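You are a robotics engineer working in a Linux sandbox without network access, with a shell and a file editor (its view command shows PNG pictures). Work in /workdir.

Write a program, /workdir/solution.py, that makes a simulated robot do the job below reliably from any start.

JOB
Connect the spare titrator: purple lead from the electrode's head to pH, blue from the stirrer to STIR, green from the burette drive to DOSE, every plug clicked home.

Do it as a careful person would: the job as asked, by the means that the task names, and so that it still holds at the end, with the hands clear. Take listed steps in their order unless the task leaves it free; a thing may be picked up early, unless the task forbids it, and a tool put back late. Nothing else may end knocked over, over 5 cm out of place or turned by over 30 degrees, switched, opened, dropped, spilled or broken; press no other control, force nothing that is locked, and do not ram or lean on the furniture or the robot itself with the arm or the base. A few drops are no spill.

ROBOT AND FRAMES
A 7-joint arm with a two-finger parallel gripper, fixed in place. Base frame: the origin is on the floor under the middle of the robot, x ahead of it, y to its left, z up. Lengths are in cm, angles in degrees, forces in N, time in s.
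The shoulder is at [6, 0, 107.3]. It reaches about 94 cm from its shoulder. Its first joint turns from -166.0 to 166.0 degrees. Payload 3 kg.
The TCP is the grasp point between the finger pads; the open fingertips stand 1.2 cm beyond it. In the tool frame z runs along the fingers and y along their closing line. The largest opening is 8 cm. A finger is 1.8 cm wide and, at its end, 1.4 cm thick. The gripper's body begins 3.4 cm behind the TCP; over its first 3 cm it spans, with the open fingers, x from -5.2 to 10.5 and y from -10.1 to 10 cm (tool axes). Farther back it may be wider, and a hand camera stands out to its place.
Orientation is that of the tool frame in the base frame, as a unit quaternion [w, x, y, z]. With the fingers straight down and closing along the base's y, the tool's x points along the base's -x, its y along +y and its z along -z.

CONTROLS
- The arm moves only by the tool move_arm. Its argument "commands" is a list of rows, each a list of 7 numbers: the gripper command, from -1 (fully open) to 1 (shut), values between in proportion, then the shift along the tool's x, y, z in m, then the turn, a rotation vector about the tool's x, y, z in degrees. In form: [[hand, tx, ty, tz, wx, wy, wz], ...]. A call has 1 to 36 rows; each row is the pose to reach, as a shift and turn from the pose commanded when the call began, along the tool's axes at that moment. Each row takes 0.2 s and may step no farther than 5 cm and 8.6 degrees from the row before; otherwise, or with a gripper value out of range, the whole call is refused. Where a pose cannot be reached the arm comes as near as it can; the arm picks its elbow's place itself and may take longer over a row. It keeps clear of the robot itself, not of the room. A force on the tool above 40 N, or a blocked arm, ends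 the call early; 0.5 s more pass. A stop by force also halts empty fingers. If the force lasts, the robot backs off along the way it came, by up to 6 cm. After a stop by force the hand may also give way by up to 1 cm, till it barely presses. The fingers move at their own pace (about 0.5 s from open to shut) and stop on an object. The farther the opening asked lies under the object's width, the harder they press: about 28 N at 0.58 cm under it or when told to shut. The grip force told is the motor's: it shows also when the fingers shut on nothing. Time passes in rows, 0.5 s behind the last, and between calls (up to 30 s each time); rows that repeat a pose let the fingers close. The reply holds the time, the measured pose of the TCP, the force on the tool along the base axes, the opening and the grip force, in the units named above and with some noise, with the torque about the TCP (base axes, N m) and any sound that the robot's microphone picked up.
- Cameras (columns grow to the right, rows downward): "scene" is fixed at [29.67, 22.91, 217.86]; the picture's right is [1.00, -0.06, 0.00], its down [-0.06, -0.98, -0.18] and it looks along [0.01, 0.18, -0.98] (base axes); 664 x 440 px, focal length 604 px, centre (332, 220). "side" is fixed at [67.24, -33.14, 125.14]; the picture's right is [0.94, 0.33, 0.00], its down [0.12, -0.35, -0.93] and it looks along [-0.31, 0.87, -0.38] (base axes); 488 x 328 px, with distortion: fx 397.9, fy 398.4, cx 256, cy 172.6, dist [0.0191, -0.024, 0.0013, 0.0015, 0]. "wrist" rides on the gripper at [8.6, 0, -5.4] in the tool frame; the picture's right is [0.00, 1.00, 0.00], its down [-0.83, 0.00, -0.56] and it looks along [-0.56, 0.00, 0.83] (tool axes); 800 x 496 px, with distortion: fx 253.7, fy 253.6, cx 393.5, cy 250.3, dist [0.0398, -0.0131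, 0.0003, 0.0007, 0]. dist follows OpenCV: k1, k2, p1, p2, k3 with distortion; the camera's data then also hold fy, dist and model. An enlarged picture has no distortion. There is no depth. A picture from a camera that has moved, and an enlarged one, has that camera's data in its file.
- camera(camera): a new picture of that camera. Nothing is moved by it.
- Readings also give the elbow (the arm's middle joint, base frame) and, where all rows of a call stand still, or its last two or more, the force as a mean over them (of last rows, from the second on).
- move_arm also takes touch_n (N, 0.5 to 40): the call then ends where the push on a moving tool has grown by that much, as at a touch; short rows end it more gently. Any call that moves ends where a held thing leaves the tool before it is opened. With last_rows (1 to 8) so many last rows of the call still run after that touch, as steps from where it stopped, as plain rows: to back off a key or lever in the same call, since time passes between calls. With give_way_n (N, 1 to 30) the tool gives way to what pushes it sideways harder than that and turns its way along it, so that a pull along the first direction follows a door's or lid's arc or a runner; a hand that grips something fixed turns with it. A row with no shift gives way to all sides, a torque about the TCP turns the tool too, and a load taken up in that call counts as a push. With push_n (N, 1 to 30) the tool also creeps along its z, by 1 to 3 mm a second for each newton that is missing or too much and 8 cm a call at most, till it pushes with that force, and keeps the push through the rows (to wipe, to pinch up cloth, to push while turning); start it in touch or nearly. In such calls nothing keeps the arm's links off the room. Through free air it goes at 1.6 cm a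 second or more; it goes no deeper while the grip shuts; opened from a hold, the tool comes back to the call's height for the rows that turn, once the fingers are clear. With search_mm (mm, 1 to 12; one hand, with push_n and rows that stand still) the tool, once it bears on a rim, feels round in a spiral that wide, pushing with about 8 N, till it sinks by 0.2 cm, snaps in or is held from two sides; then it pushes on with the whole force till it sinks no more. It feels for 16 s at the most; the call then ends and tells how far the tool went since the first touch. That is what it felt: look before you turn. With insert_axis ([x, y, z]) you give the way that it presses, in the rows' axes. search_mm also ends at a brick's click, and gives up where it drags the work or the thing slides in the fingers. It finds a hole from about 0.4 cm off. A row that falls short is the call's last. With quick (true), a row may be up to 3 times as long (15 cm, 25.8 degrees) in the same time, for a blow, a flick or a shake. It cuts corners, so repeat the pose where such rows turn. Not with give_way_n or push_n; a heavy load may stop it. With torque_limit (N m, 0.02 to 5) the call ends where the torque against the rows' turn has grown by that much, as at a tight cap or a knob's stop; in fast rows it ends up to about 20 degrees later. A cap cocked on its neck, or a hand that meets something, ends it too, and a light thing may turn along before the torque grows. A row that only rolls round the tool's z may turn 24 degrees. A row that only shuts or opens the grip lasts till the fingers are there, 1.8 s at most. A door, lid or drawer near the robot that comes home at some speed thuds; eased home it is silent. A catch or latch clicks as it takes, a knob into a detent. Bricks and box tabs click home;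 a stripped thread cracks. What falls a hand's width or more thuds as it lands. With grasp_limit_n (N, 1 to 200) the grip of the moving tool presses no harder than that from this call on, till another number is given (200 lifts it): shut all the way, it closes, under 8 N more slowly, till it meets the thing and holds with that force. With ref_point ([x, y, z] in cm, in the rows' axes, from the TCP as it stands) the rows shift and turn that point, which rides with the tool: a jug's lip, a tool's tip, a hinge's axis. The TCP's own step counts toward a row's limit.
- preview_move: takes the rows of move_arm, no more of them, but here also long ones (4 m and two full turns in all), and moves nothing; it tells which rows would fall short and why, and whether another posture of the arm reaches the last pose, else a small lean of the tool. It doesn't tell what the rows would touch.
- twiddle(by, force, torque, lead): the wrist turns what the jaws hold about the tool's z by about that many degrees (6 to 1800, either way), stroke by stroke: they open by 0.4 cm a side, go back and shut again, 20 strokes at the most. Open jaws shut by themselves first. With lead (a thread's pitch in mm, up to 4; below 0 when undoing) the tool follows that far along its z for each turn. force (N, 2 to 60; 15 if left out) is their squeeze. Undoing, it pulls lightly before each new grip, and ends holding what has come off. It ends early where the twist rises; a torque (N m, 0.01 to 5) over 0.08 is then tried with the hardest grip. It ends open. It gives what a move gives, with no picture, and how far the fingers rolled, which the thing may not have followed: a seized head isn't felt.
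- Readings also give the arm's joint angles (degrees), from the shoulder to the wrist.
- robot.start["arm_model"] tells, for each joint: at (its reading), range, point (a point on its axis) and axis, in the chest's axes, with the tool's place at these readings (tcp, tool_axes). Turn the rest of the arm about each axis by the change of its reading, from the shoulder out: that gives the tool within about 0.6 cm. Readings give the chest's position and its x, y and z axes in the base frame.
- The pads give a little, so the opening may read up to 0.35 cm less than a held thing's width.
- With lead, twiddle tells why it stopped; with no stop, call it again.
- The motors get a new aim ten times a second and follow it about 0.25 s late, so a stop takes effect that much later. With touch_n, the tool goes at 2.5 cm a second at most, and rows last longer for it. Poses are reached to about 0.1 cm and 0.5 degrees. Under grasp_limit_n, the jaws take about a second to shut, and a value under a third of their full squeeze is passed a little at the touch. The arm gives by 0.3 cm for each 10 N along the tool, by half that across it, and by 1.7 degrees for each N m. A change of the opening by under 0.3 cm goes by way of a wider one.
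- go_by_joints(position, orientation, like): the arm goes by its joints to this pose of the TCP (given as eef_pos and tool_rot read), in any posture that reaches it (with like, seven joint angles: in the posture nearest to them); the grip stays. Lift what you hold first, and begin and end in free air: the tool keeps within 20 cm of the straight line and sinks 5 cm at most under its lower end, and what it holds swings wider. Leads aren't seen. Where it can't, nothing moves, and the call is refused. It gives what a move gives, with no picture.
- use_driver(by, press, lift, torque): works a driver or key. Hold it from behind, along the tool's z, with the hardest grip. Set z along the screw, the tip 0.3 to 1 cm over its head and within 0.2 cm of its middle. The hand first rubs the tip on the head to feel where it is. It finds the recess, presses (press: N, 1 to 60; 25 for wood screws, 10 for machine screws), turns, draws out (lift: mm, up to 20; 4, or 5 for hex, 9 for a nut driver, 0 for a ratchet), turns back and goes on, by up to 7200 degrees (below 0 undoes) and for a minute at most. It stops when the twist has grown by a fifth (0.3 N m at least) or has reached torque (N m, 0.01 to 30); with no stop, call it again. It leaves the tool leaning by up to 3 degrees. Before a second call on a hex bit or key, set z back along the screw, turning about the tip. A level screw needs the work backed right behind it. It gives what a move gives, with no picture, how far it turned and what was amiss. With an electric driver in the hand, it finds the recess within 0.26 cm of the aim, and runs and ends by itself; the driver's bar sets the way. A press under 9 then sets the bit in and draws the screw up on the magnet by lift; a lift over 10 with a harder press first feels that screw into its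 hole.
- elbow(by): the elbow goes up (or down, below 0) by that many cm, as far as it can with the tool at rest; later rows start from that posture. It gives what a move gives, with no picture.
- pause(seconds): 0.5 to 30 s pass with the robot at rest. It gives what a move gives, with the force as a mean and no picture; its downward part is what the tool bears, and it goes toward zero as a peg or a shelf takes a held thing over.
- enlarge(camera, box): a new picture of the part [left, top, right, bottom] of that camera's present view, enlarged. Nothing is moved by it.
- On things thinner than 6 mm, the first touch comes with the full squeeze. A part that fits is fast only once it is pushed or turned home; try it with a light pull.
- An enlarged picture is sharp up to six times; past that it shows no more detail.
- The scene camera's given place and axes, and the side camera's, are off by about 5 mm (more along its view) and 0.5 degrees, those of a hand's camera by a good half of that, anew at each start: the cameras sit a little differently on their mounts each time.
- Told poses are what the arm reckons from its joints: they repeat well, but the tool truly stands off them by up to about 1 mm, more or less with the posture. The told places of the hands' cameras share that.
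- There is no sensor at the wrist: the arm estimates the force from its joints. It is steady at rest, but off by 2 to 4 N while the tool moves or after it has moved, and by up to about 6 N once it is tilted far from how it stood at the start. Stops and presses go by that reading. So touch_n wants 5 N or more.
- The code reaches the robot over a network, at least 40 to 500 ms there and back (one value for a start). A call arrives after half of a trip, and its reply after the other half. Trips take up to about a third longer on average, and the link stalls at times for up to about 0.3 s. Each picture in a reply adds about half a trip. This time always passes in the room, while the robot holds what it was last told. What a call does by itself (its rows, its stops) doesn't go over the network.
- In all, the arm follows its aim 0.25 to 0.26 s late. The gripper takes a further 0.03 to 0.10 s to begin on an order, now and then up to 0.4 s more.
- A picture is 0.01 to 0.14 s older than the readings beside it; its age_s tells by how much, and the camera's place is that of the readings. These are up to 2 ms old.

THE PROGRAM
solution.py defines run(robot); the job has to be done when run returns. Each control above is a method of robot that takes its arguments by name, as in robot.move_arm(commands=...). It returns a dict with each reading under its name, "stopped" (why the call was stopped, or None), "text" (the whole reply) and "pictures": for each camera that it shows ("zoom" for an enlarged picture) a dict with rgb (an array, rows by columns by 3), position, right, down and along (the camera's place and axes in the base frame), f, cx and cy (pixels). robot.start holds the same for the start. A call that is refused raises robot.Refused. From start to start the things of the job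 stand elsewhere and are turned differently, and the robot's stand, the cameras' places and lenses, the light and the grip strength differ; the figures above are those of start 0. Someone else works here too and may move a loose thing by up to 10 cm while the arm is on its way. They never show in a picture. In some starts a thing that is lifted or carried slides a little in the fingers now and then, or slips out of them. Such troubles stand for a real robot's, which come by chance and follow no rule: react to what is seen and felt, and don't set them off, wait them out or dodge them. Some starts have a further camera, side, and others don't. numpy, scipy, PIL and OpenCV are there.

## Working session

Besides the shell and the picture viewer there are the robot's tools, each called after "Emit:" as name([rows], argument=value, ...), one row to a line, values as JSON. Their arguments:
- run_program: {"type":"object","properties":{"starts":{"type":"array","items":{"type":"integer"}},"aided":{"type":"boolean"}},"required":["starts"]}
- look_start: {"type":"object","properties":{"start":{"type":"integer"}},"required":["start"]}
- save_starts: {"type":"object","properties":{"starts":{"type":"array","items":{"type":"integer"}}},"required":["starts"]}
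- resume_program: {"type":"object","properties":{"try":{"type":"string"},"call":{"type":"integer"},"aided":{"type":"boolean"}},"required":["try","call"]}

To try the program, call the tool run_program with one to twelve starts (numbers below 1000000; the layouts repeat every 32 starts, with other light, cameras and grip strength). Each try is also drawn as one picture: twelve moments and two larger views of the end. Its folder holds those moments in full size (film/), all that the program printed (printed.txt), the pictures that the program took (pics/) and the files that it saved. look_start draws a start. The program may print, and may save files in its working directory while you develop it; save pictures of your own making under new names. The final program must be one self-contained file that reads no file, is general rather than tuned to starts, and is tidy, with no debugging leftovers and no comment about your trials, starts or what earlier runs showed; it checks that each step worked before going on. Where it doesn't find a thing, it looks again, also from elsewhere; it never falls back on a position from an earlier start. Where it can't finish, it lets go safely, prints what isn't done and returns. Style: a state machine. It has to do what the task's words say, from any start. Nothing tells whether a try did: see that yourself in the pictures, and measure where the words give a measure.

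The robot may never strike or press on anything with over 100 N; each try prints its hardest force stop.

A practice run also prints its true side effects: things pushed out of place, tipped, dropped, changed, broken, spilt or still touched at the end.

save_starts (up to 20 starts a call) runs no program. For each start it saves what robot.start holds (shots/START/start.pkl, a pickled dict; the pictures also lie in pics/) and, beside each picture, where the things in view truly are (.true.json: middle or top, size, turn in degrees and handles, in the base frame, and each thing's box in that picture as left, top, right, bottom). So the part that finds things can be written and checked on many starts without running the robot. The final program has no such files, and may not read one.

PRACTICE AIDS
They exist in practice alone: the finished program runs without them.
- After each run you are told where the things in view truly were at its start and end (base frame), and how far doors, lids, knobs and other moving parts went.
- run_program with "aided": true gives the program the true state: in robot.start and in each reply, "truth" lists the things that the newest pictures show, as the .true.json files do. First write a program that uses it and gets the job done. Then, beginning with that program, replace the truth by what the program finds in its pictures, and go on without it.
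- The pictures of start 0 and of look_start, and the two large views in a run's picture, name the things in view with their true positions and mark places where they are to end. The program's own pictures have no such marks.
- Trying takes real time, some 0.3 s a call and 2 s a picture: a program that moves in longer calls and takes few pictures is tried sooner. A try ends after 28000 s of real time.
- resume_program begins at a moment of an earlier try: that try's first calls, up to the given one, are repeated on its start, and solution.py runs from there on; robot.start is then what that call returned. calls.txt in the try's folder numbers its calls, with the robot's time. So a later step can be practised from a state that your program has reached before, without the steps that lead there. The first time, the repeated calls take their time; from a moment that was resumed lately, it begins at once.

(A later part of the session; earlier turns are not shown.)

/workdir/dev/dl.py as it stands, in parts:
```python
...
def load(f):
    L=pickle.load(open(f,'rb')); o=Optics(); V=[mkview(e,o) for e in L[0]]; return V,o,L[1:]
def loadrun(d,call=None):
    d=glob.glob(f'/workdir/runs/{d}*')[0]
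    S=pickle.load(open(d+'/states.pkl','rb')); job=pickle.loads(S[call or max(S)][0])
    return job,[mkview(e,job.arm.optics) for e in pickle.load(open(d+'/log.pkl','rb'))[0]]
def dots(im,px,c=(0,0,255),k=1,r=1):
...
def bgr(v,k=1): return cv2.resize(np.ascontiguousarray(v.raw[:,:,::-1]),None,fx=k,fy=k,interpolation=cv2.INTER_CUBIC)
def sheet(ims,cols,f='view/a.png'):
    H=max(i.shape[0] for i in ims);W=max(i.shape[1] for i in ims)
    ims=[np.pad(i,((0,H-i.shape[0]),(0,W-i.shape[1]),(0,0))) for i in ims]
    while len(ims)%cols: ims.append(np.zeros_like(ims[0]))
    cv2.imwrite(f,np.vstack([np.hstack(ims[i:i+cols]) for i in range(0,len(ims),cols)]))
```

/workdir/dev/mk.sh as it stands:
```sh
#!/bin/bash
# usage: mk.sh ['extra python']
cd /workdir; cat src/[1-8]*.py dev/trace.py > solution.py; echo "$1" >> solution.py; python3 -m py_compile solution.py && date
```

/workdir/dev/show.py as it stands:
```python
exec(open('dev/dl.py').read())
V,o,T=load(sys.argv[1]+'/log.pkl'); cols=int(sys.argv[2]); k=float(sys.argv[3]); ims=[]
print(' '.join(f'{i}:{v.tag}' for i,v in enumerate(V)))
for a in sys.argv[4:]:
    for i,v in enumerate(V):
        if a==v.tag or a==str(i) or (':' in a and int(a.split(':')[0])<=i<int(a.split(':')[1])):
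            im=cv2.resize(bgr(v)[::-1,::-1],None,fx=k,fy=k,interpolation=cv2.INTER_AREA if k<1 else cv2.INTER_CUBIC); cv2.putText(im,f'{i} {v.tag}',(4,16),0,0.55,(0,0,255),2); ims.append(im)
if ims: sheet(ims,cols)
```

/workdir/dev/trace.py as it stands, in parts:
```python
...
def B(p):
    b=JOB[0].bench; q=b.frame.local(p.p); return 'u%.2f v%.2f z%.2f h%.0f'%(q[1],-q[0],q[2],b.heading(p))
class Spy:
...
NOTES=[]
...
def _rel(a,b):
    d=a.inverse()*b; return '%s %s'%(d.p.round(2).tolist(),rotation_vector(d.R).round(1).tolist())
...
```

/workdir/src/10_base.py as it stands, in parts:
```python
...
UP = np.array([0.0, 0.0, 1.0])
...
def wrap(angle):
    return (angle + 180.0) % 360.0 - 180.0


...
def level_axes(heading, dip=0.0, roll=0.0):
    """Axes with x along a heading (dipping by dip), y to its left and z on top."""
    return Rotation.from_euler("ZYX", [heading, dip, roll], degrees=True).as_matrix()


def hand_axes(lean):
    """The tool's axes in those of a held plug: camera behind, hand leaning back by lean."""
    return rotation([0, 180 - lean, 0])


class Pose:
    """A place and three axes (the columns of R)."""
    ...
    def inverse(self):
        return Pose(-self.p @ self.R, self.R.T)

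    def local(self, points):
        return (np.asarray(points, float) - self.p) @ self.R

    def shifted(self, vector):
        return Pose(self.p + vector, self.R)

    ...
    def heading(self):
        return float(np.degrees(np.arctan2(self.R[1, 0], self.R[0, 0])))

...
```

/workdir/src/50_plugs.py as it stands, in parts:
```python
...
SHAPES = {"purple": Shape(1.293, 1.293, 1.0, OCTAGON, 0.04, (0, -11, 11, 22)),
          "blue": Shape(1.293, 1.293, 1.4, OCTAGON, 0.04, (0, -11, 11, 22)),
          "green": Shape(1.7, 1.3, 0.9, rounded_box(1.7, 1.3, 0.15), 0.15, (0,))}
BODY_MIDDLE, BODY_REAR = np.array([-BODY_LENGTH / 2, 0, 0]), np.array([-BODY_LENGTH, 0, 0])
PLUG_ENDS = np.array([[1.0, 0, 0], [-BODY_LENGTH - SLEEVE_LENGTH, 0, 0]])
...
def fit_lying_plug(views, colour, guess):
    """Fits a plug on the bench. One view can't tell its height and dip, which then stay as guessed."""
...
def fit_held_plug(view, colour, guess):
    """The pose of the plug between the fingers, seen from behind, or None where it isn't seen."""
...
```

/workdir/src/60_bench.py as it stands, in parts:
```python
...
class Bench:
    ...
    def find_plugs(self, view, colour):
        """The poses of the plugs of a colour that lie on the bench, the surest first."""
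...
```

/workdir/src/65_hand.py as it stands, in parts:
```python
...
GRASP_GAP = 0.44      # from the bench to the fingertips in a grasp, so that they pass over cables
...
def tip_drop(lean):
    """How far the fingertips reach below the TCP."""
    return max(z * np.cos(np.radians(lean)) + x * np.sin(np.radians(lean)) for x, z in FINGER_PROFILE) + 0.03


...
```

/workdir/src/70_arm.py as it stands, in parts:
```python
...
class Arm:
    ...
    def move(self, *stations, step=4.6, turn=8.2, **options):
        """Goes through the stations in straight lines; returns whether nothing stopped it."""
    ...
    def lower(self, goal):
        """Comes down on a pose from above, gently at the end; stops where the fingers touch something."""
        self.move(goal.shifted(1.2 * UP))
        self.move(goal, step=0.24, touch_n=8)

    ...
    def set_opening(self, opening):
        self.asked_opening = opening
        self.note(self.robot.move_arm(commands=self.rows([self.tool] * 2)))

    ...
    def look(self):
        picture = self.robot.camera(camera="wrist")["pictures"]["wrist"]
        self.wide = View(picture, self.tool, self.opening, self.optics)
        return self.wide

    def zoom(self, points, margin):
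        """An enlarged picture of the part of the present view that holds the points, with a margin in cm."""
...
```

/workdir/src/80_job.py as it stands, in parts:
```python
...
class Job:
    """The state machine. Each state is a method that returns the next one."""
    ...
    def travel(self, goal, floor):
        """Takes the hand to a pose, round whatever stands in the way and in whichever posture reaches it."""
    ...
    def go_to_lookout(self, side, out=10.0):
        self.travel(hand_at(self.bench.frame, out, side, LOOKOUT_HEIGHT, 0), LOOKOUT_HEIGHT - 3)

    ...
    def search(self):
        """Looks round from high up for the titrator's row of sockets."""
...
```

```bash
cd /workdir; python3 - <<'E'
exec(open('dev/dl.py').read())
for s in (8,6,2,12): print(s,[(k,v[1]) for k,v in pickle.load(open(f'runs/021_start{s}/states.pkl','rb')).items()][:4])
E
cat > dev/exp4.py <<'E'
RESUME=('021_start8',15)
def exp(self):
    arm,b=self.arm,self.bench
    for colour,side,phi,lean,back in TRIALS:
        self.go_to_lookout(side*0.8); v=arm.look(); P=b.find_plugs(v,colour)
        plug=min(P,key=lambda p:abs(b.side(p)-side)); sh=SHAPES[colour]
        sg=-np.sign(b.heading(plug))
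        self.travel(Pose(plug([-1,0,19]),level_axes(plug.heading+sg*phi)@hand_axes(5)),22)
        plug,seen=fit_lying_plug([arm.zoom(plug(PLUG_ENDS),1.5)],colour,plug)
        r=np.radians(phi); arm.asked_opening=2*(0.9*np.tan(r)+sh.width/2/np.cos(r))+0.5
        mk=lambda a:plug*Pose([-back,0,0],level_axes(a))*Pose([0,0,GRASP_GAP+tip_drop(lean)-sh.height/2],hand_axes(lean))
        pose=mk(sg*phi)
        self.travel(pose.shifted(2.5*UP),0); arm.lower(pose); dz=arm.tool.p[2]-pose.p[2]
        arm.set_opening(0.0); w=arm.opening
        arm.move(pose.shifted(3*UP))
        nominal=arm.tool*(mk(0).inverse()*plug)
        LAST.clear(); z=arm.zoom(nominal([[0,0,0],BODY_REAR]),1.5)
        T=[t for t in LAST[0] if t['name']==colour+' plug']
        t=min(T,key=lambda t:np.linalg.norm(arm.tool.p-t['centre'])) if T else None
        fit=fit_held_plug(z,colour,nominal)
        print(colour,B(plug),'phi',phi,'lean',lean,'back',back,'dz %.2f'%dz,'w',w,arm.opening,'true',t and ((nominal.local(t['centre'])-[(sh.pin-4)/2,0,0]).round(2).tolist(),round(wrap(2*(t['yaw']-90-nominal.heading))/2*sg,1),t['tilt']),'fit',fit and _rel(nominal,fit),NOTES); NOTES.clear()
        arm.move(mk(0).shifted(3*UP) if abs(b.frame.local(plug.p)[0])>11.5 else pose.shifted(2*UP)); arm.move(arm.tool.shifted((pose.p[2]+0.1-arm.tool.p[2])*UP),step=0.6,touch_n=8)
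        arm.set_opening(sh.width+1.5); arm.move(arm.tool.shifted(5*UP))
    return None
LAST=[]
_g=Spy.__getattr__
def _ga(s,n):
    f=_g(s,n)
    def h(**k):
        r=f(**k)
        if n=='enlarge': t=r.get('truth',[]); LAST.append(t['things'] if isinstance(t,dict) else t)
        return r
    return h
Spy.__getattr__=_ga
Job.choose=exp; exp.__name__='choose'
TRIALS=[('purple',-24,0,29.5,2.6),('purple',-24,15,29.5,2.6),('purple',-24,30,29.5,2.6),('purple',-24,45,29.5,2.6),('purple',-24,45,29.5,2.2),('purple',-24,55,29.5,1.5),
('green',20,15,26,2.6),('green',20,30,26,2.6),('green',20,45,26,2.2)]
E
dev/mk.sh "$(cat dev/exp4.py)"
```

```text
8 [(15, 'choose'), (17, 'grasp'), (24, 'carry'), (25, 'aim')]
6 [(15, 'choose'), (17, 'rake'), (22, 'locate'), (24, 'grasp')]
2 [(15, 'choose'), (17, 'grasp'), (24, 'carry'), (25, 'aim')]
12 [(15, 'choose'), (17, 'grasp'), (24, 'carry'), (25, 'aim')]
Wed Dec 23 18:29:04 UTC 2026
```

Emit:
resume_program(try="021_start8", call=15, aided=true)

```text
start 8: the program ran to its end; ended at 205 s after 130 calls; force stops 0; side effects: none; picture: runs/022_start8/film.png
truly, at the start (base frame, cm): green lead middle [32.1, 23.1, 74.3]; green plug middle [17.3, 39.9, 74.6], turned 41.0 degrees; green plug middle [46.6, 5.9, 74.6], turned -139.0 degrees; blue lead middle [32.8, 42.2, 74.3]; blue plug middle [17.8, 59.3, 74.7], turned 41.0 degrees; blue plug middle [47.4, 24.9, 74.7], turned -139.0 degrees; purple lead middle [34.5, 29.3, 74.3]; purple plug middle [18.1, 47.4, 74.7], turned 41.0 degrees; purple plug middle [50.5, 10.8, 74.7], turned -139.0 degrees; square titrant bottle middle [7.6, 62.1, 78.4], turned -45.0 degrees; vent filter middle [13.4, 68.8, 76.8], turned -45.0 degrees
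truly, at the end (base frame, cm): green lead middle [28.7, 24.3, 74.3]; green plug middle [15.6, 42.1, 74.6], turned 38.0 degrees; green plug middle [44.0, 8.3, 74.6], turned -131.0 degrees; blue lead middle [32.8, 42.2, 74.3]; blue plug middle [17.8, 59.3, 74.7], turned 41.0 degrees; blue plug middle [47.4, 24.9, 74.7], turned -139.0 degrees; purple lead middle [35.4, 25.6, 74.3]; purple plug middle [20.2, 44.7, 74.7], turned 30.0 degrees; purple plug middle [52.5, 8.2, 74.7], turned -134.0 degrees; head thumb nut middle [0.9, 56.8, 74.8], turned -45.0 degrees; square titrant bottle middle [7.6, 62.1, 78.4], turned -45.0 degrees; vent filter middle [13.4, 68.8, 76.8], turned -45.0 degrees; head thumb nut middle [-3.3, 61.0, 74.8], turned -45.0 degrees; valve lever middle [9.5, 71.2, 76.3], turned -45.0 degrees; union holder middle [7.1, 75.0, 75.1], turned -45.0 degrees; head plate middle [-1.3, 71.5, 75.8], turned -45.0 degrees
truly, parts that move: mailer left inner wall turns from 90 (shut) to 0 (open) degrees: 0 at the start, 0 to 0 on the way, 0 at the end; mailer left wall top turns from 90 (shut) to 0 (open) degrees: 0 at the start, 0 to 0 on the way, 0 at the end; mailer left outer wall turns from 90 (shut) to 0 (open) degrees: 0 at the start, 0 to 0 on the way, 0 at the end; mailer left back ear turns from 90 (shut) to 0 (open) degrees: 0 at the start, 0 to 0 on the way, 0 at the end; mailer left front ear turns from 90 (shut) to 0 (open) degrees: -0 at the start, -0 to -0 on the way, -0 at the end
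purple u-25.72 v11.98 z0.66 h-94 phi 0 lean 29.5 back 2.6 dz -0.02 w 1.22 1.22 true ([-0.08, 0.05, 0.12], np.float64(-0.3), 91) fit [0.04, 0.02, 0.12] [0.0, -0.8, 0.0] []
purple u-25.79 v11.89 z0.65 h-95 phi 15 lean 29.5 back 2.6 dz 0.05 w 1.26 1.26 true ([0.24, -0.01, -0.04], np.float64(0.9), 90) fit [0.37, 0.07, 0.03] [-0.0, -0.5, 0.8] []
purple u-26.08 v11.79 z0.66 h-94 phi 30 lean 29.5 back 2.6 dz 0.08 w 1.22 1.22 true ([0.44, -0.05, -0.15], np.float64(-1.0), 91) fit [0.56, 0.03, -0.08] [-0.0, -0.7, -0.3] []
purple u-26.57 v11.72 z0.66 h-95 phi 45 lean 29.5 back 2.6 dz 0.03 w 0.22 0.22 true ([1.43, -0.27, -0.62], np.float64(-2.2), 87) fit None []
purple u-27.04 v12.32 z0.66 h-87 phi 45 lean 29.5 back 2.2 dz 0.04 w 1.19 1.19 true ([0.94, -0.21, -0.23], np.float64(-7.2), 92) fit [1.18, 0.02, -0.55] [0.0, 6.0, -0.0] ['#68 the held thing left the tool; the commanded pose is now the me', '#69 touch']
purple u-28.85 v12.28 z0.65 h-89 phi 55 lean 29.5 back 1.5 dz 1.09 w 0.0 0.0 true ([-0.02, -0.02, -3.01], np.float64(-55.3), 90) fit None ['#83 the arm was blocked (forearm on something outside); the comman', '#86 short', 'JOINTS', '#96 short']
green u21.49 v14.72 z0.64 h85 phi 15 lean 26 back 2.6 dz -0.02 w 1.62 1.62 true ([0.33, -0.02, -0.06], np.float64(-0.5), 90) fit [0.52, 0.02, 0.0] [-0.0, -0.2, 0.0] ['#101 touch']
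green u21.84 v14.71 z0.64 h86 phi 30 lean 26 back 2.6 dz 0.01 w 1.58 1.66 true ([0.78, -0.06, -0.15], np.float64(-0.5), 92) fit [0.96, 0.02, -0.04] [-0.0, -1.2, -0.4] []
green u22.74 v14.60 z0.65 h86 phi 45 lean 26 back 2.2 dz 0.02 w 1.58 1.58 true ([1.58, -0.07, -0.05], np.float64(0.7), 91) fit [1.74, -0.03, 0.04] [-0.0, -1.0, -0.6] ['#129 touch']
 cpu 3 plugged [0, 0, 0, 0, 0, 0]
```

```bash
cd /workdir; grep -E '^   #(7[6-9]|8[0-9]|9[0-6]) ' runs/022_start8/trace.txt | cut -c1-260; echo; grep -E '^   #(1[6-9]|2[0-3]) ' runs/021_start7/trace.txt | cut -c1-330; grep -E '^ *(#(2[6-9][0-9]) |[a-z]+ @(2[6-9][0-9]))' runs/021_start7/trace.txt | cut -c1-200; cat dev/kin.py
```

```text
   #76 t104 move 4 u-24.90 v12.50 z4.36 h-42 F [-3, 5, -2] w 4.1 [91, 52, -59, 142, 131, 27, -80]   
   #77 t105 move 1 u-24.76 v12.39 z2.97 h-42 F [-1, 4, -1] w 4.1 [90, 54, -57, 141, 133, 28, -80]   
   #78 t107 move 5 u-24.82 v12.50 z1.85 h-42 F [-1, 4, -1] w 4.1 [89, 56, -56, 140, 135, 29, -81]   
   #79 t108 move 2 u-24.79 v12.44 z2.01 h-42 F [-2, 4, 2] w 1.19 [90, 56, -56, 140, 135, 29, -81]   
   #80 t109 move 1 u-24.85 v12.48 z4.66 h-42 F [-2, 4, -2] w 1.19 [91, 51, -59, 142, 130, 26, -79]   
   #82 t112 move 6 u-24.97 v12.44 z4.83 h-87 F [0, 3, -4] w 1.19 [47, 37, -13, 128, 114, -24, -38]   
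   #83 t114 move 5 u-25.55 v12.69 z3.75 h-87 F [-3, 6, -3] w 1.19 [50, 39, -16, 129, 111, -21, -34]  stopped in row 5: the arm was blocked (forearm on something  
   #84 t116 move 2 u-25.55 v12.68 z3.75 h-87 F [-3, 4, -2] w 2.81 [50, 39, -16, 129, 111, -21, -34]   
   #85 t117 move 2 u-25.65 v12.69 z8.81 h-87 F [0, 4, -4] w 2.81 [41, 30, -8, 129, 116, -28, -45]   
   #86 t118 move 16 u-25.59 v12.82 z20.94 h-87 F [-1, 3, -5] w 2.81 [74, 24, -53, 121, 165, -33, -101]   
   #87 t119 move 1 u-25.54 v14.98 z20.91 h-87 F [-1, 3, -3] w 2.81 [76, 20, -54, 126, 158, -31, -95]   
   #88 t120 move 1 u-25.52 v14.98 z22.02 h-87 F [-1, 5, -4] w 2.81 [78, 19, -56, 125, 159, -33, -97]   
   #89 t125 go_b 0 u-17.90 v16.04 z30.03 h0 F [0, 4, 1] w 2.81 [20, -25, -1, 149, -1, 56, -26]   
   #90 t126 move 2 u-19.14 v9.99 z27.01 h0 F [0, 4, 0] w 2.81 [20, -12, 0, 142, 0, 50, -25]   
   #92 t128 move 7 u-27.99 v12.40 z19.65 h-35 F [-2, 2, -1] w 2.81 [13, -2, -3, 145, 0, 32, -1]   
   #94 t131 move 7 u-27.36 v12.28 z4.29 h-34 F [-1, 4, -2] w 5.29 [-1, 30, 13, 153, 9, -32, -12]   
   #95 t132 move 1 u-27.37 v12.29 z3.08 h-34 F [-1, 3, -2] w 5.29 [7, 32, 2, 152, 0, -33, -2]   
   #96 t133 move 6 u-27.33 v12.27 z2.90 h-34 F [-2, 5, -1] w 5.29 [6, 32, 4, 152, 2, -33, -4]   

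   #16 t20 move 7 u-0.31 v10.08 z26.99 h-0 F [-1, 1, 1] w 7.99 [39, 15, 11, 109, -4, 57, 7]   
   #18 t23 move 2 u-8.91 v9.95 z27.00 h-0 F [0, 0, 0] w 7.99 [34, 14, 8, 109, -2, 57, -2]   
   #20 t27 move 10 u-27.15 v2.71 z10.54 h-15 F [-4, 1, 5] w 7.59 [24, 40, 4, 110, 3, -3, -7]  stopped in row 10: the force on the tool passed its limit at 40 N (the readings are from after the stop); the commanded pose is now the measured one 
   #21 t29 move 9 u-13.92 v9.94 z26.86 h-0 F [0, -1, 1] w 7.59 [32, 16, 6, 108, -2, 57, -6]   
   #23 t34 move 10 u-17.38 v2.68 z10.58 h15 F [0, 0, 2] w 7.52 [12, 40, 26, 112, 20, 2, -53]  stopped in row 10: the force on the tool passed its limit at 40 N (the readings are from after the stop); the commanded pose is now the measured one 
   #261 t437 move 4 u11.91 v17.94 z4.38 h92 F [-1, 0, 1] w 2.31 [-4, 59, 56, 124, -40, 26, -63]   
locate @262 DOSE 
   #263 t441 move 17 u11.92 v10.04 z26.90 h0 F [0, 1, 0] w 2.31 [17, 26, 50, 103, -23, 62, 30]   
grasp @264 DOSE u14.51 v18.04 z0.65 h91
   #265 t445 move 13 u13.62 v18.03 z19.67 h91 F [-1, 0, 3] w 2.31 [-4, 33, 70, 123, -36, 49, -48]   
   #267 t448 move 4 u11.84 v17.95 z4.36 h92 F [0, 3, 2] w 2.31 [-5, 60, 56, 124, -43, 26, -61]   
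locate @268 DOSE 
   #269 t452 move 17 u11.91 v9.95 z26.91 h-0 F [0, 0, 2] w 2.31 [16, 27, 51, 102, -24, 62, 31]   
   #271 t454 move 2 u9.06 v9.94 z27.06 h0 F [-1, 2, 3] w 2.31 [13, 25, 51, 105, -22, 61, 27]   
grasp @272 DOSE u14.53 v18.06 z0.65 h92
   #273 t458 move 13 u13.48 v18.02 z19.56 h92 F [-1, 1, 2] w 2.31 [-3, 34, 70, 122, -36, 50, -49]   
   #275 t461 move 4 u11.91 v17.97 z4.32 h92 F [1, 0, 0] w 2.31 [-5, 60, 56, 124, -43, 26, -61]   
   #277 t462 move 1 u12.00 v18.04 z2.92 h91 F [0, 1, -1] w 2.31 [-5, 62, 55, 124, -43, 24, -61]   
   #278 t464 move 5 u11.90 v17.96 z1.77 h91 F [0, 2, -2] w 2.31 [-4, 63, 54, 123, -44, 24, -62]   
   #279 t465 move 2 u11.93 v17.96 z1.85 h91 F [0, 2, -1] w 1.62 [-4, 63, 54, 123, -44, 24, -62]   
carry @279 DOSE 
   #280 t470 move 17 u-4.97 v4.82 z10.68 h-0 F [0, 4, 1] w 1.62 [42, 33, 0, 120, -22, -4, 19]   
aim @280 DOSE 
   #283 t472 move 4 u-5.02 v3.96 z6.09 h0 F [-1, 2, 0] w 1.62 [43, 41, -1, 116, -21, -6, 19]   
insert @283 DOSE 
   #284 t474 move 4 u-4.98 v3.26 z6.12 h0 F [-4, 1, 3] w 1.62 [43, 41, 0, 114, -21, -5, 19]   
   #285 t477 move 12 u-4.99 v2.57 z6.15 h0 F [-4, 2, 4] w 1.62 [42, 42, 1, 112, -21, -4, 18] snap stopped in row 12: the force on the tool changed by as much  
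release @285 DOSE 
   #286 t479 move 2 u-4.99 v2.56 z6.16 h0 F [0, 1, 2] w 3.23 [42, 42, 0, 112, -21, -4, 18]   
   #287 t481 move 2 u-4.95 v3.15 z11.43 h0 F [-2, 1, -3] w 3.23 [40, 34, 3, 116, -21, 0, 17]   
choose @287 DOSE 
check @287 DOSE 
   #288 t483 move 7 u-3.34 v3.89 z18.56 h1 F [-1, 5, -9] w 3.7 [36, 24, 10, 118, -20, 11, 15]  stopped in row 4: the force on the tool passed its limit at 51 N (the readings are from after the stop); 
choose @289 DOSE 
inspect @289 DOSE 
choose @289 DOSE 
check @289 DOSE 
   #290 t486 move 10 u-2.65 v4.52 z19.36 h2 F [0, 5, -12] w 3.46 [35, 23, 11, 118, -19, 15, 14]  stopped in row 3: the force on the tool passed its limit at 63 N (the readings are from after the stop)
choose @291 the burette drive 
check @291 the burette drive 
   #292 t488 move 6 u-2.17 v5.03 z20.35 h3 F [-1, 4, -13] w 3.46 [35, 21, 12, 118, -19, 19, 14]  stopped in row 3: the force on the tool passed its limit at 50 N (the readings are from after the stop)
choose @293 DOSE 
check @293 DOSE 
   #294 t491 move 5 u-2.03 v5.27 z21.15 h3 F [-1, 6, -15] w 3.43 [34, 20, 14, 116, -18, 25, 13]  stopped in row 3: the force on the tool passed its limit at 51 N (the readings are from after the stop)
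   #296 t492 move 5 u-1.15 v5.29 z23.17 h3 F [0, 2, 1] w 3.2 [34, 19, 16, 114, -16, 31, 12]  stopped in row 3: the force on the tool passed its limit at 43 N (the readings are from after the stop); th
   #298 t495 move 5 u-0.06 v4.24 z26.57 h-0 F [0, 1, 1] w 3.2 [34, 26, 18, 94, -8, 62, 10]   
regrip @299 STIR 
exec(open('dev/dl.py').read())
def model(start):
    s=pickle.load(open(f'shots/{start}/start.pkl','rb')); return s
s=model(8); m=s['arm_model']
if __name__=='__main__' and len(sys.argv)>1:
    print(m); print([k for k in s]); print(s['chest position'],s['chest axes'])
AT=np.array(m['at']); RANGE=np.array(m['range']); PT=np.array(m['point']); AX=np.array(m['axis']); CH=np.array(s['chest position'])
T0=Pose(m['tcp'],np.array(m['tool_axes']).T)
def fk(q,full=False):
    T=Pose(CH); J=[]
    for p,a,d in zip(PT,AX,q-AT):
        J.append((T(p),T.R@a)); R=rotation(a*d); T=T*Pose(p-R@p,R)
    T=T*T0
    return (T,J) if full else T
def jac(q):
    T,J=fk(q,True); return T,np.array([np.concatenate([np.cross(a,T.p-p)*np.pi/180,a*0.3]) for p,a in J]).T
def ik(goal,q,n=60):
    q=np.array(q,float)
    for i in range(n):
        T,J=jac(q); e=np.concatenate([goal.p-T.p,0.3*rotation_vector(goal.R@T.R.T)])
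        if np.linalg.norm(e)<0.01: return q
        d=J.T@np.linalg.solve(J@J.T+1e-4*np.eye(6),e); q+=d*min(1,20/abs(d).max())
    return None
def manifold(goal,q,step=6,n=150):
    out=[]; last=None
    for i in range(n):
        q=ik(goal,q)
        if q is None: break
        out.append(q.copy()); nv=np.linalg.svd(jac(q)[1])[2][-1]
        if last is not None and nv@last<0: nv=-nv
        last=nv; q=q+step*nv
    return np.array(out)
```

View /workdir/runs/021_start7/film.png

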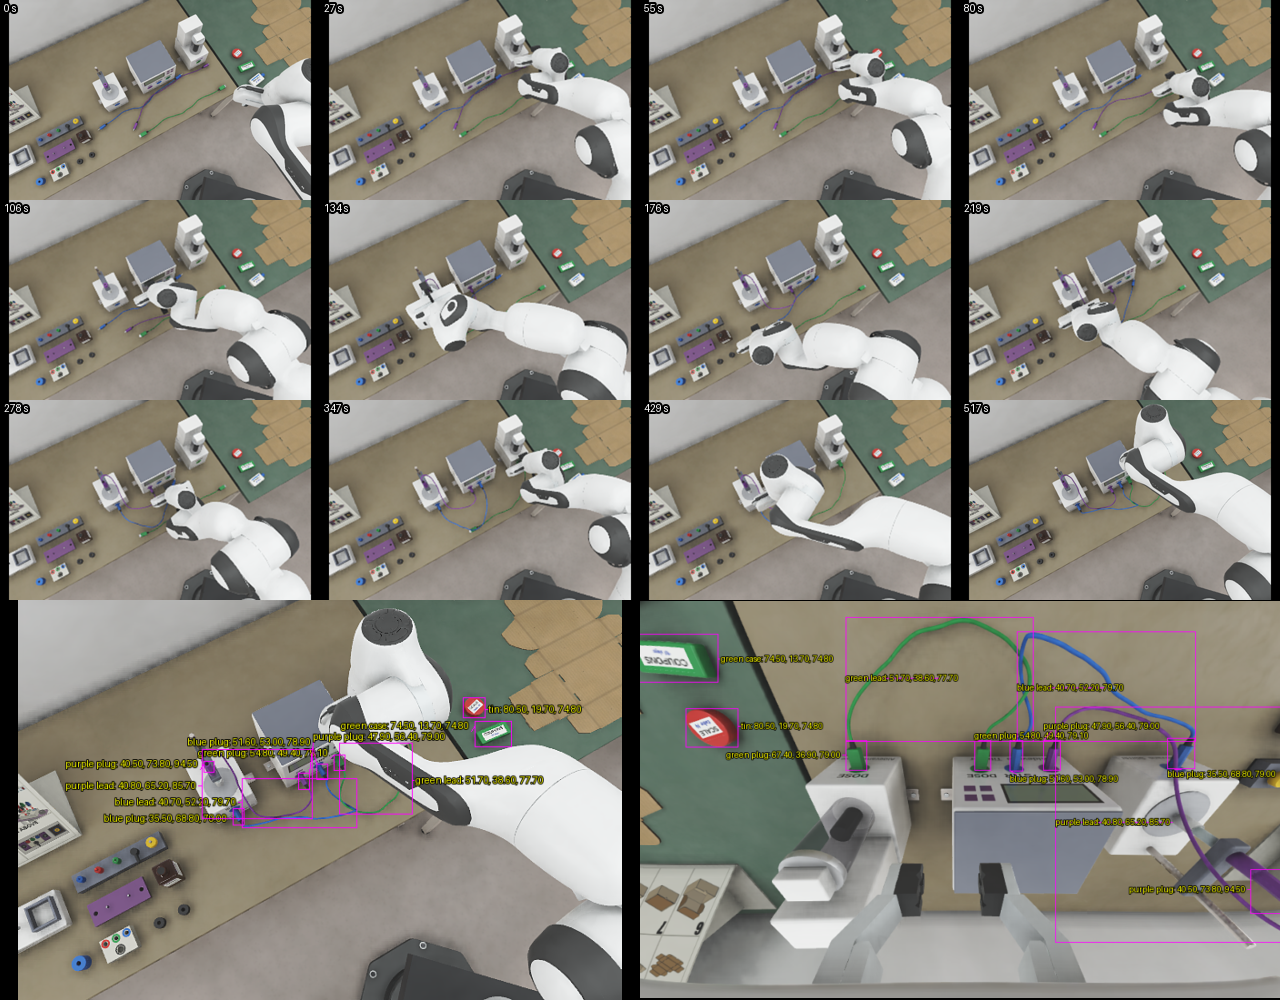

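```bash
cd /workdir; python3 dev/show.py runs/021_start7 3 0.62 locate#272 grasp#274 grasp#276 aim#281 check#289 check#297 | cut -c1-10; grep -n -A12 'locate @256' runs/021_start7/trace.txt | cut -c1-150
```

```text
0:search#2
```

View /workdir/view/a.png

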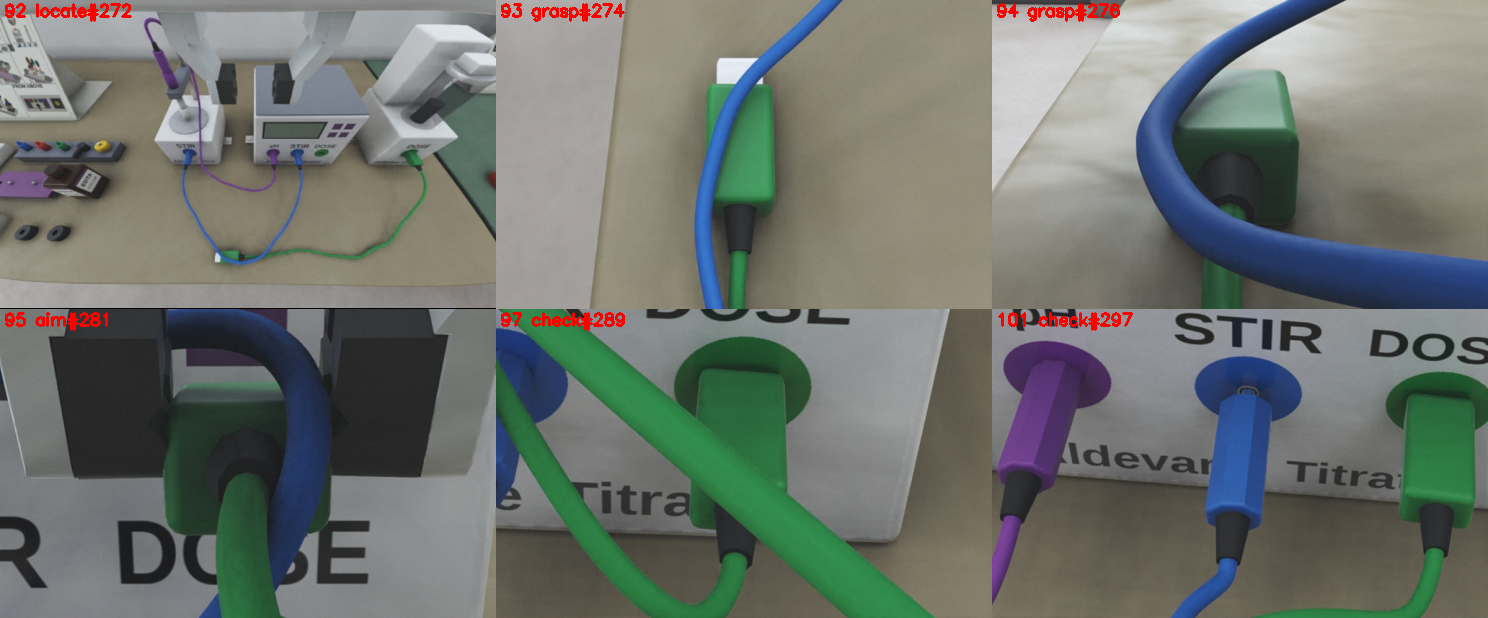

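```bash
cd /workdir; cat > dev/t_sit.py <<'E'
exec(open('dev/dl.py').read())
import re
# usage: t_sit.py prefix name1 name2 : last locate picture before the first grasp for these sockets
ims=[]
for d in sorted(glob.glob(f'runs/{sys.argv[1]}*')):
    if not glob.glob(d+'/log.pkl'): continue
    V,o,T=load(d+'/log.pkl'); txt=open(d+'/trace.txt').read()
    for name in sys.argv[2:]:
        m=re.search(r'grasp @(\d+) [^\n]*'+name,txt)
        if not m: continue
        v=[v for v in V if v.tag==f'locate#{m.group(1)}']
        if not v: continue
        im=np.ascontiguousarray(bgr(v[0])[::-1,::-1][210:480,150:650]); cv2.putText(im,d.split('_')[1]+' '+name,(4,262),0,0.6,(0,0,255),2); ims.append(cv2.resize(im,None,fx=.76,fy=.76,interpolation=cv2.INTER_AREA))
sheet(ims,4)
E
python3 dev/t_sit.py 021 drive DOSE
```

```text
(no output)
```

View /workdir/view/a.png

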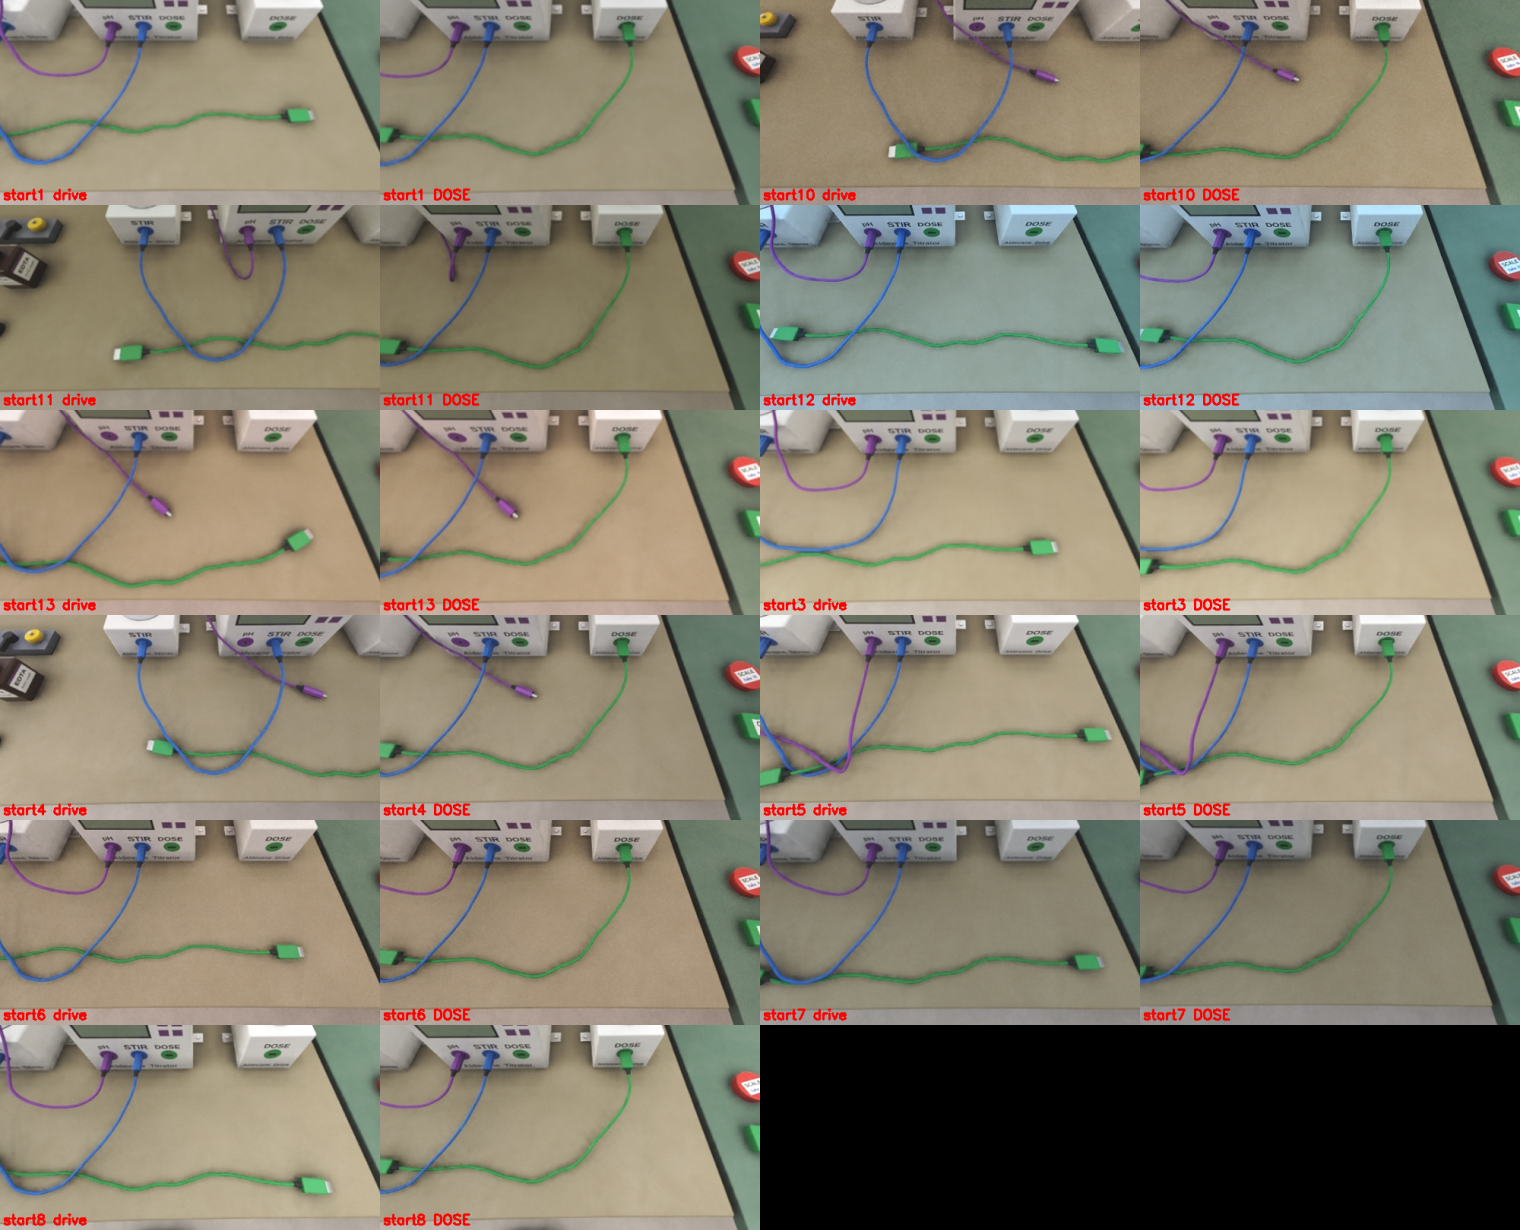

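```bash
cd /workdir; grep -E '^(grasp|rake|put|insert|carry|check|regrip)|fit_|stopped' runs/021_start2/trace.txt | cut -c1-150 | head -70; python3 dev/show.py runs/021_start2 3 0.62 | cut -c1-900
```

```text
grasp @17 pH u-27.90 v12.91 z0.65 h-96
     fit_lying_plug u-27.82 v13.02 z0.66 h-96 dip -0.1 seen 0.94
     fit_lying_plug u-27.81 v13.01 z0.70 h-97 dip -0.2 seen 0.98
carry @24 pH 
     fit_held_plug [0.02, -0.04, 0.09] [-0.0, -2.4, -0.3]
     refit_socket [-0.02, 0.03, 0.03] [0.0, 0.0, 0.0]
insert @28 pH 
   #30 t41 move 12 u5.02 v2.56 z6.12 h0 F [-5, 0, 3] w 1.26 [68, 39, -13, 118, -31, -3, 45] snap stopped in row 12: the force on the tool changed by a
check @32 pH 
     refit_socket [0.0, 0.03, -0.02] [0.0, 0.0, 0.0]
     fit_seated_plug purple [0.01, -0.01, 0.01] [-3.7, 0.7, 0.0]
grasp @36 the electrode's head u20.40 v11.99 z0.64 h107
     fit_lying_plug u20.45 v12.00 z0.65 h105 dip 0.1 seen 0.75
     fit_lying_plug u20.40 v12.03 z0.75 h107 dip -0.1 seen 0.96
carry @43 the electrode's head 
     fit_held_plug [0.16, 0.06, -0.41] [0.0, 9.4, 1.3]
     refit_socket [0.07, -0.03, 0.12] [0.0, 0.0, 0.0]
insert @47 the electrode's head 
carry @50 the electrode's head 
     fit_held_plug [-0.02, 0.03, -0.01] [0.0, -0.8, -0.2]
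     refit_socket [0.08, -0.05, 0.13] [0.0, 0.0, 0.0]
insert @54 the electrode's head 
carry @57 the electrode's head 
     fit_held_plug [-0.28, -0.08, 0.72] [0.1, -17.2, -1.4]
     refit_socket [0.06, -0.04, 0.13] [0.0, 0.0, 0.0]
insert @61 the electrode's head 
check @66 the electrode's head 
     refit_socket [0.02, -0.03, -0.04] [0.0, 0.0, 0.0]
     fit_seated_plug purple [-0.06, 0.01, 0.01] [-0.9, 0.5, -1.3]
grasp @71 STIR u13.34 v5.44 z0.65 h-11
     fit_lying_plug u13.32 v5.41 z0.64 h-8 dip -0.1 seen 0.80
     fit_lying_plug u13.17 v5.68 z1.18 h-7 dip 2.2 seen 0.24
grasp @77 STIR u13.40 v5.43 z0.65 h-8
     fit_lying_plug u13.08 v5.48 z0.65 h-15 dip -0.1 seen 0.39
grasp @81 STIR u13.33 v5.47 z0.65 h-11
     fit_lying_plug u13.30 v5.45 z0.65 h-8 dip -0.1 seen 0.54
     fit_lying_plug u13.27 v5.46 z0.70 h-8 dip -1.8 seen 0.08
grasp @87 STIR u13.40 v5.46 z0.65 h-9
     fit_lying_plug u13.19 v5.42 z0.65 h-7 dip -0.1 seen 0.48
grasp @91 STIR u13.45 v5.43 z0.65 h-9
     fit_lying_plug u13.34 v5.44 z0.65 h-7 dip -0.1 seen 0.52
     fit_lying_plug u13.25 v5.54 z0.88 h-6 dip 1.1 seen 0.08
grasp @97 STIR u13.44 v5.43 z0.65 h-9
     fit_lying_plug u13.34 v5.44 z0.65 h-7 dip -0.0 seen 0.53
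     fit_lying_plug u13.26 v5.61 z1.06 h-7 dip -1.1 seen 0.12
grasp @103 STIR u13.41 v5.52 z0.65 h-10
     fit_lying_plug u13.14 v5.44 z0.65 h-11 dip -0.1 seen 0.41
grasp @107 STIR u13.41 v5.45 z0.65 h-7
     fit_lying_plug u13.35 v5.45 z0.65 h-7 dip -0.0 seen 0.55
     fit_lying_plug u13.24 v5.50 z0.79 h-9 dip -1.3 seen 0.02
grasp @113 STIR u13.48 v5.45 z0.65 h-8
     fit_lying_plug u13.36 v5.44 z0.65 h-7 dip -0.0 seen 0.51
     fit_lying_plug u13.25 v5.50 z0.85 h-8 dip -2.8 seen 0.06
grasp @119 STIR u13.40 v5.45 z0.65 h-6
     fit_lying_plug u13.27 v5.46 z0.65 h-7 dip -0.0 seen 0.51
     fit_lying_plug u13.41 v5.55 z0.86 h-6 dip 3.2 seen 0.14
grasp @125 STIR u13.45 v5.42 z0.65 h-7
     fit_lying_plug u13.23 v5.47 z0.65 h-7 dip 0.1 seen 0.48
grasp @129 STIR u13.39 v5.44 z0.65 h-9
     fit_lying_plug u13.17 v5.43 z0.65 h-11 dip -0.1 seen 0.41
grasp @133 the stirrer u13.53 v5.45 z0.65 h-7
     fit_lying_plug u13.20 v5.43 z0.65 h-11 dip -0.1 seen 0.41
grasp @137 the stirrer u13.49 v5.44 z0.65 h-7
     fit_lying_plug u13.37 v5.44 z0.65 h-7 dip -0.0 seen 0.51
     fit_lying_plug u13.23 v5.47 z0.63 h-9 dip 2.4 seen 0.14
grasp @143 the stirrer u13.49 v5.47 z0.65 h-8
     fit_lying_plug u13.41 v5.42 z0.65 h-7 dip -0.0 seen 0.53
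     fit_lying_plug u13.30 v5.51 z0.72 h-8 dip 6.0 seen 0.16
grasp @149 the stirrer u13.53 v5.46 z0.65 h-7
     fit_lying_plug u13.41 v5.41 z0.65 h-7 dip 0.0 seen 0.53
0:search#2 1:survey#4 2:survey#6 3:survey#7 4:survey#9 5:survey#10 6:survey#12 7:survey#13 8:survey#14 9:survey#15 10:locate#17 11:grasp#19 12:grasp#21 13:aim#26 14:aim#27 15:check#34 16:locate#36 17:grasp#38 18:grasp#40 19:aim#45 20:aim#46 21:aim#52 22:aim#53 23:aim#59 24:aim#60 25:check#69 26:locate#71 27:grasp#73 28:grasp#75 29:locate#77 30:grasp#79 31:locate#81 32:grasp#83 33:grasp#85 34:locate#87 35:grasp#89 36:locate#91 37:grasp#93 38:grasp#95 39:locate#97 40:grasp#99 41:grasp#101 42:locate#103 43:grasp#105 44:locate#107 45:grasp#109 46:grasp#111 47:locate#113 48:grasp#115 49:grasp#117 50:locate#119 51:grasp#121 52:grasp#123 53:locate#125 54:grasp#127 55:locate#129 56:grasp#131 57:locate#133 58:grasp#135 59:locate#137 60:grasp#139 61:grasp#141 62:locate#143 63:grasp#145 64:grasp#147 65:locate#149 66:grasp#151 67:grasp#153 68:locate#155 69:grasp#157 70:grasp#159 71:locate#161 72:gra
```

```bash
cd /workdir; python3 dev/show.py runs/021_start2 3 0.62 10 16 19 21 23 26 27 28 25 >/dev/null; grep -E '^   #(3[7-9]|4[0-9]|5[0-9]|6[0-6]) ' runs/021_start2/trace.txt | cut -c1-190
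```

```text
   #37 t52 move 15 u19.56 v11.76 z19.70 h107 F [0, -1, 1] w 1.85 [47, 23, 27, 111, -7, 48, -75]   
   #39 t54 move 6 u17.94 v11.29 z4.33 h106 F [0, 0, 2] w 1.85 [36, 44, 33, 113, 6, 28, -95]   
   #41 t55 move 1 u17.84 v11.22 z3.16 h107 F [1, 1, 3] w 1.85 [36, 46, 33, 112, 6, 28, -97]   
   #42 t57 move 6 u17.94 v11.28 z1.88 h107 F [2, 0, 2] w 1.85 [36, 48, 32, 111, 5, 27, -97]   
   #43 t58 move 2 u17.96 v11.28 z1.88 h107 F [2, 0, 2] w 1.22 [37, 47, 32, 111, 5, 27, -96]   
   #44 t63 move 18 u22.47 v-0.15 z23.77 h180 F [-2, 0, 3] w 1.22 [70, 28, 4, 104, -117, 29, -48]   
   #47 t65 move 4 u22.48 v-4.29 z23.21 h180 F [-1, 1, 2] w 1.22 [65, 35, 4, 94, -97, 21, -69]   
   #48 t66 move 4 u22.49 v-4.32 z22.53 h180 F [-2, 0, 9] w 1.21 [66, 36, 4, 93, -99, 21, -68]   
   #49 t70 move 13 u22.47 v-4.52 z22.43 h180 F [2, 1, 28] w 1.21 [66, 36, 4, 93, -101, 21, -65]   
   #50 t71 move 5 u22.49 v-4.51 z22.48 h180 F [2, 2, 10] w 1.21 [66, 36, 4, 93, -99, 21, -68]   
   #51 t73 move 7 u22.62 v-0.00 z24.02 h180 F [0, 0, 2] w 1.21 [68, 28, 3, 102, -99, 21, -65]   
   #54 t76 move 4 u22.55 v-4.16 z23.07 h180 F [-1, 0, 3] w 1.21 [67, 35, 2, 94, -98, 20, -67]   
   #55 t77 move 3 u22.56 v-4.17 z22.51 h180 F [0, 0, 7] w 1.21 [67, 35, 2, 94, -100, 20, -66]   
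   #56 t80 move 13 u22.56 v-4.36 z22.37 h180 F [1, 0, 29] w 1.21 [68, 36, 2, 93, -102, 21, -63]   
   #57 t82 move 5 u22.59 v-4.27 z22.39 h180 F [0, 0, 7] w 1.21 [67, 36, 2, 93, -100, 21, -66]   
   #58 t84 move 7 u22.61 v-0.02 z23.94 h180 F [0, 0, 2] w 1.21 [68, 28, 3, 102, -102, 22, -62]   
   #61 t86 move 4 u22.53 v-4.24 z22.67 h180 F [-2, 0, 3] w 1.21 [71, 35, 2, 97, -129, 35, -38]   
   #62 t88 move 4 u22.54 v-4.21 z21.97 h180 F [-2, 0, 7] w 1.21 [71, 36, 2, 96, -130, 35, -38]   
   #63 t91 move 13 u22.52 v-4.24 z21.23 h180 F [-5, -1, 18] w 1.21 [71, 36, 2, 96, -131, 37, -36] snap  
   #64 t92 move 1 u22.53 v-4.27 z21.24 h180 F [-2, 1, 8] w 1.21 [71, 36, 2, 96, -130, 36, -37]   
   #65 t94 move 2 u22.53 v-4.25 z21.24 h180 F [-1, 0, 3] w 2.81 [71, 36, 2, 96, -130, 36, -37]   
   #66 t95 move 2 u22.55 v1.19 z21.57 h180 F [-1, 1, 3] w 2.81 [73, 29, 3, 108, -131, 41, -34]   
```

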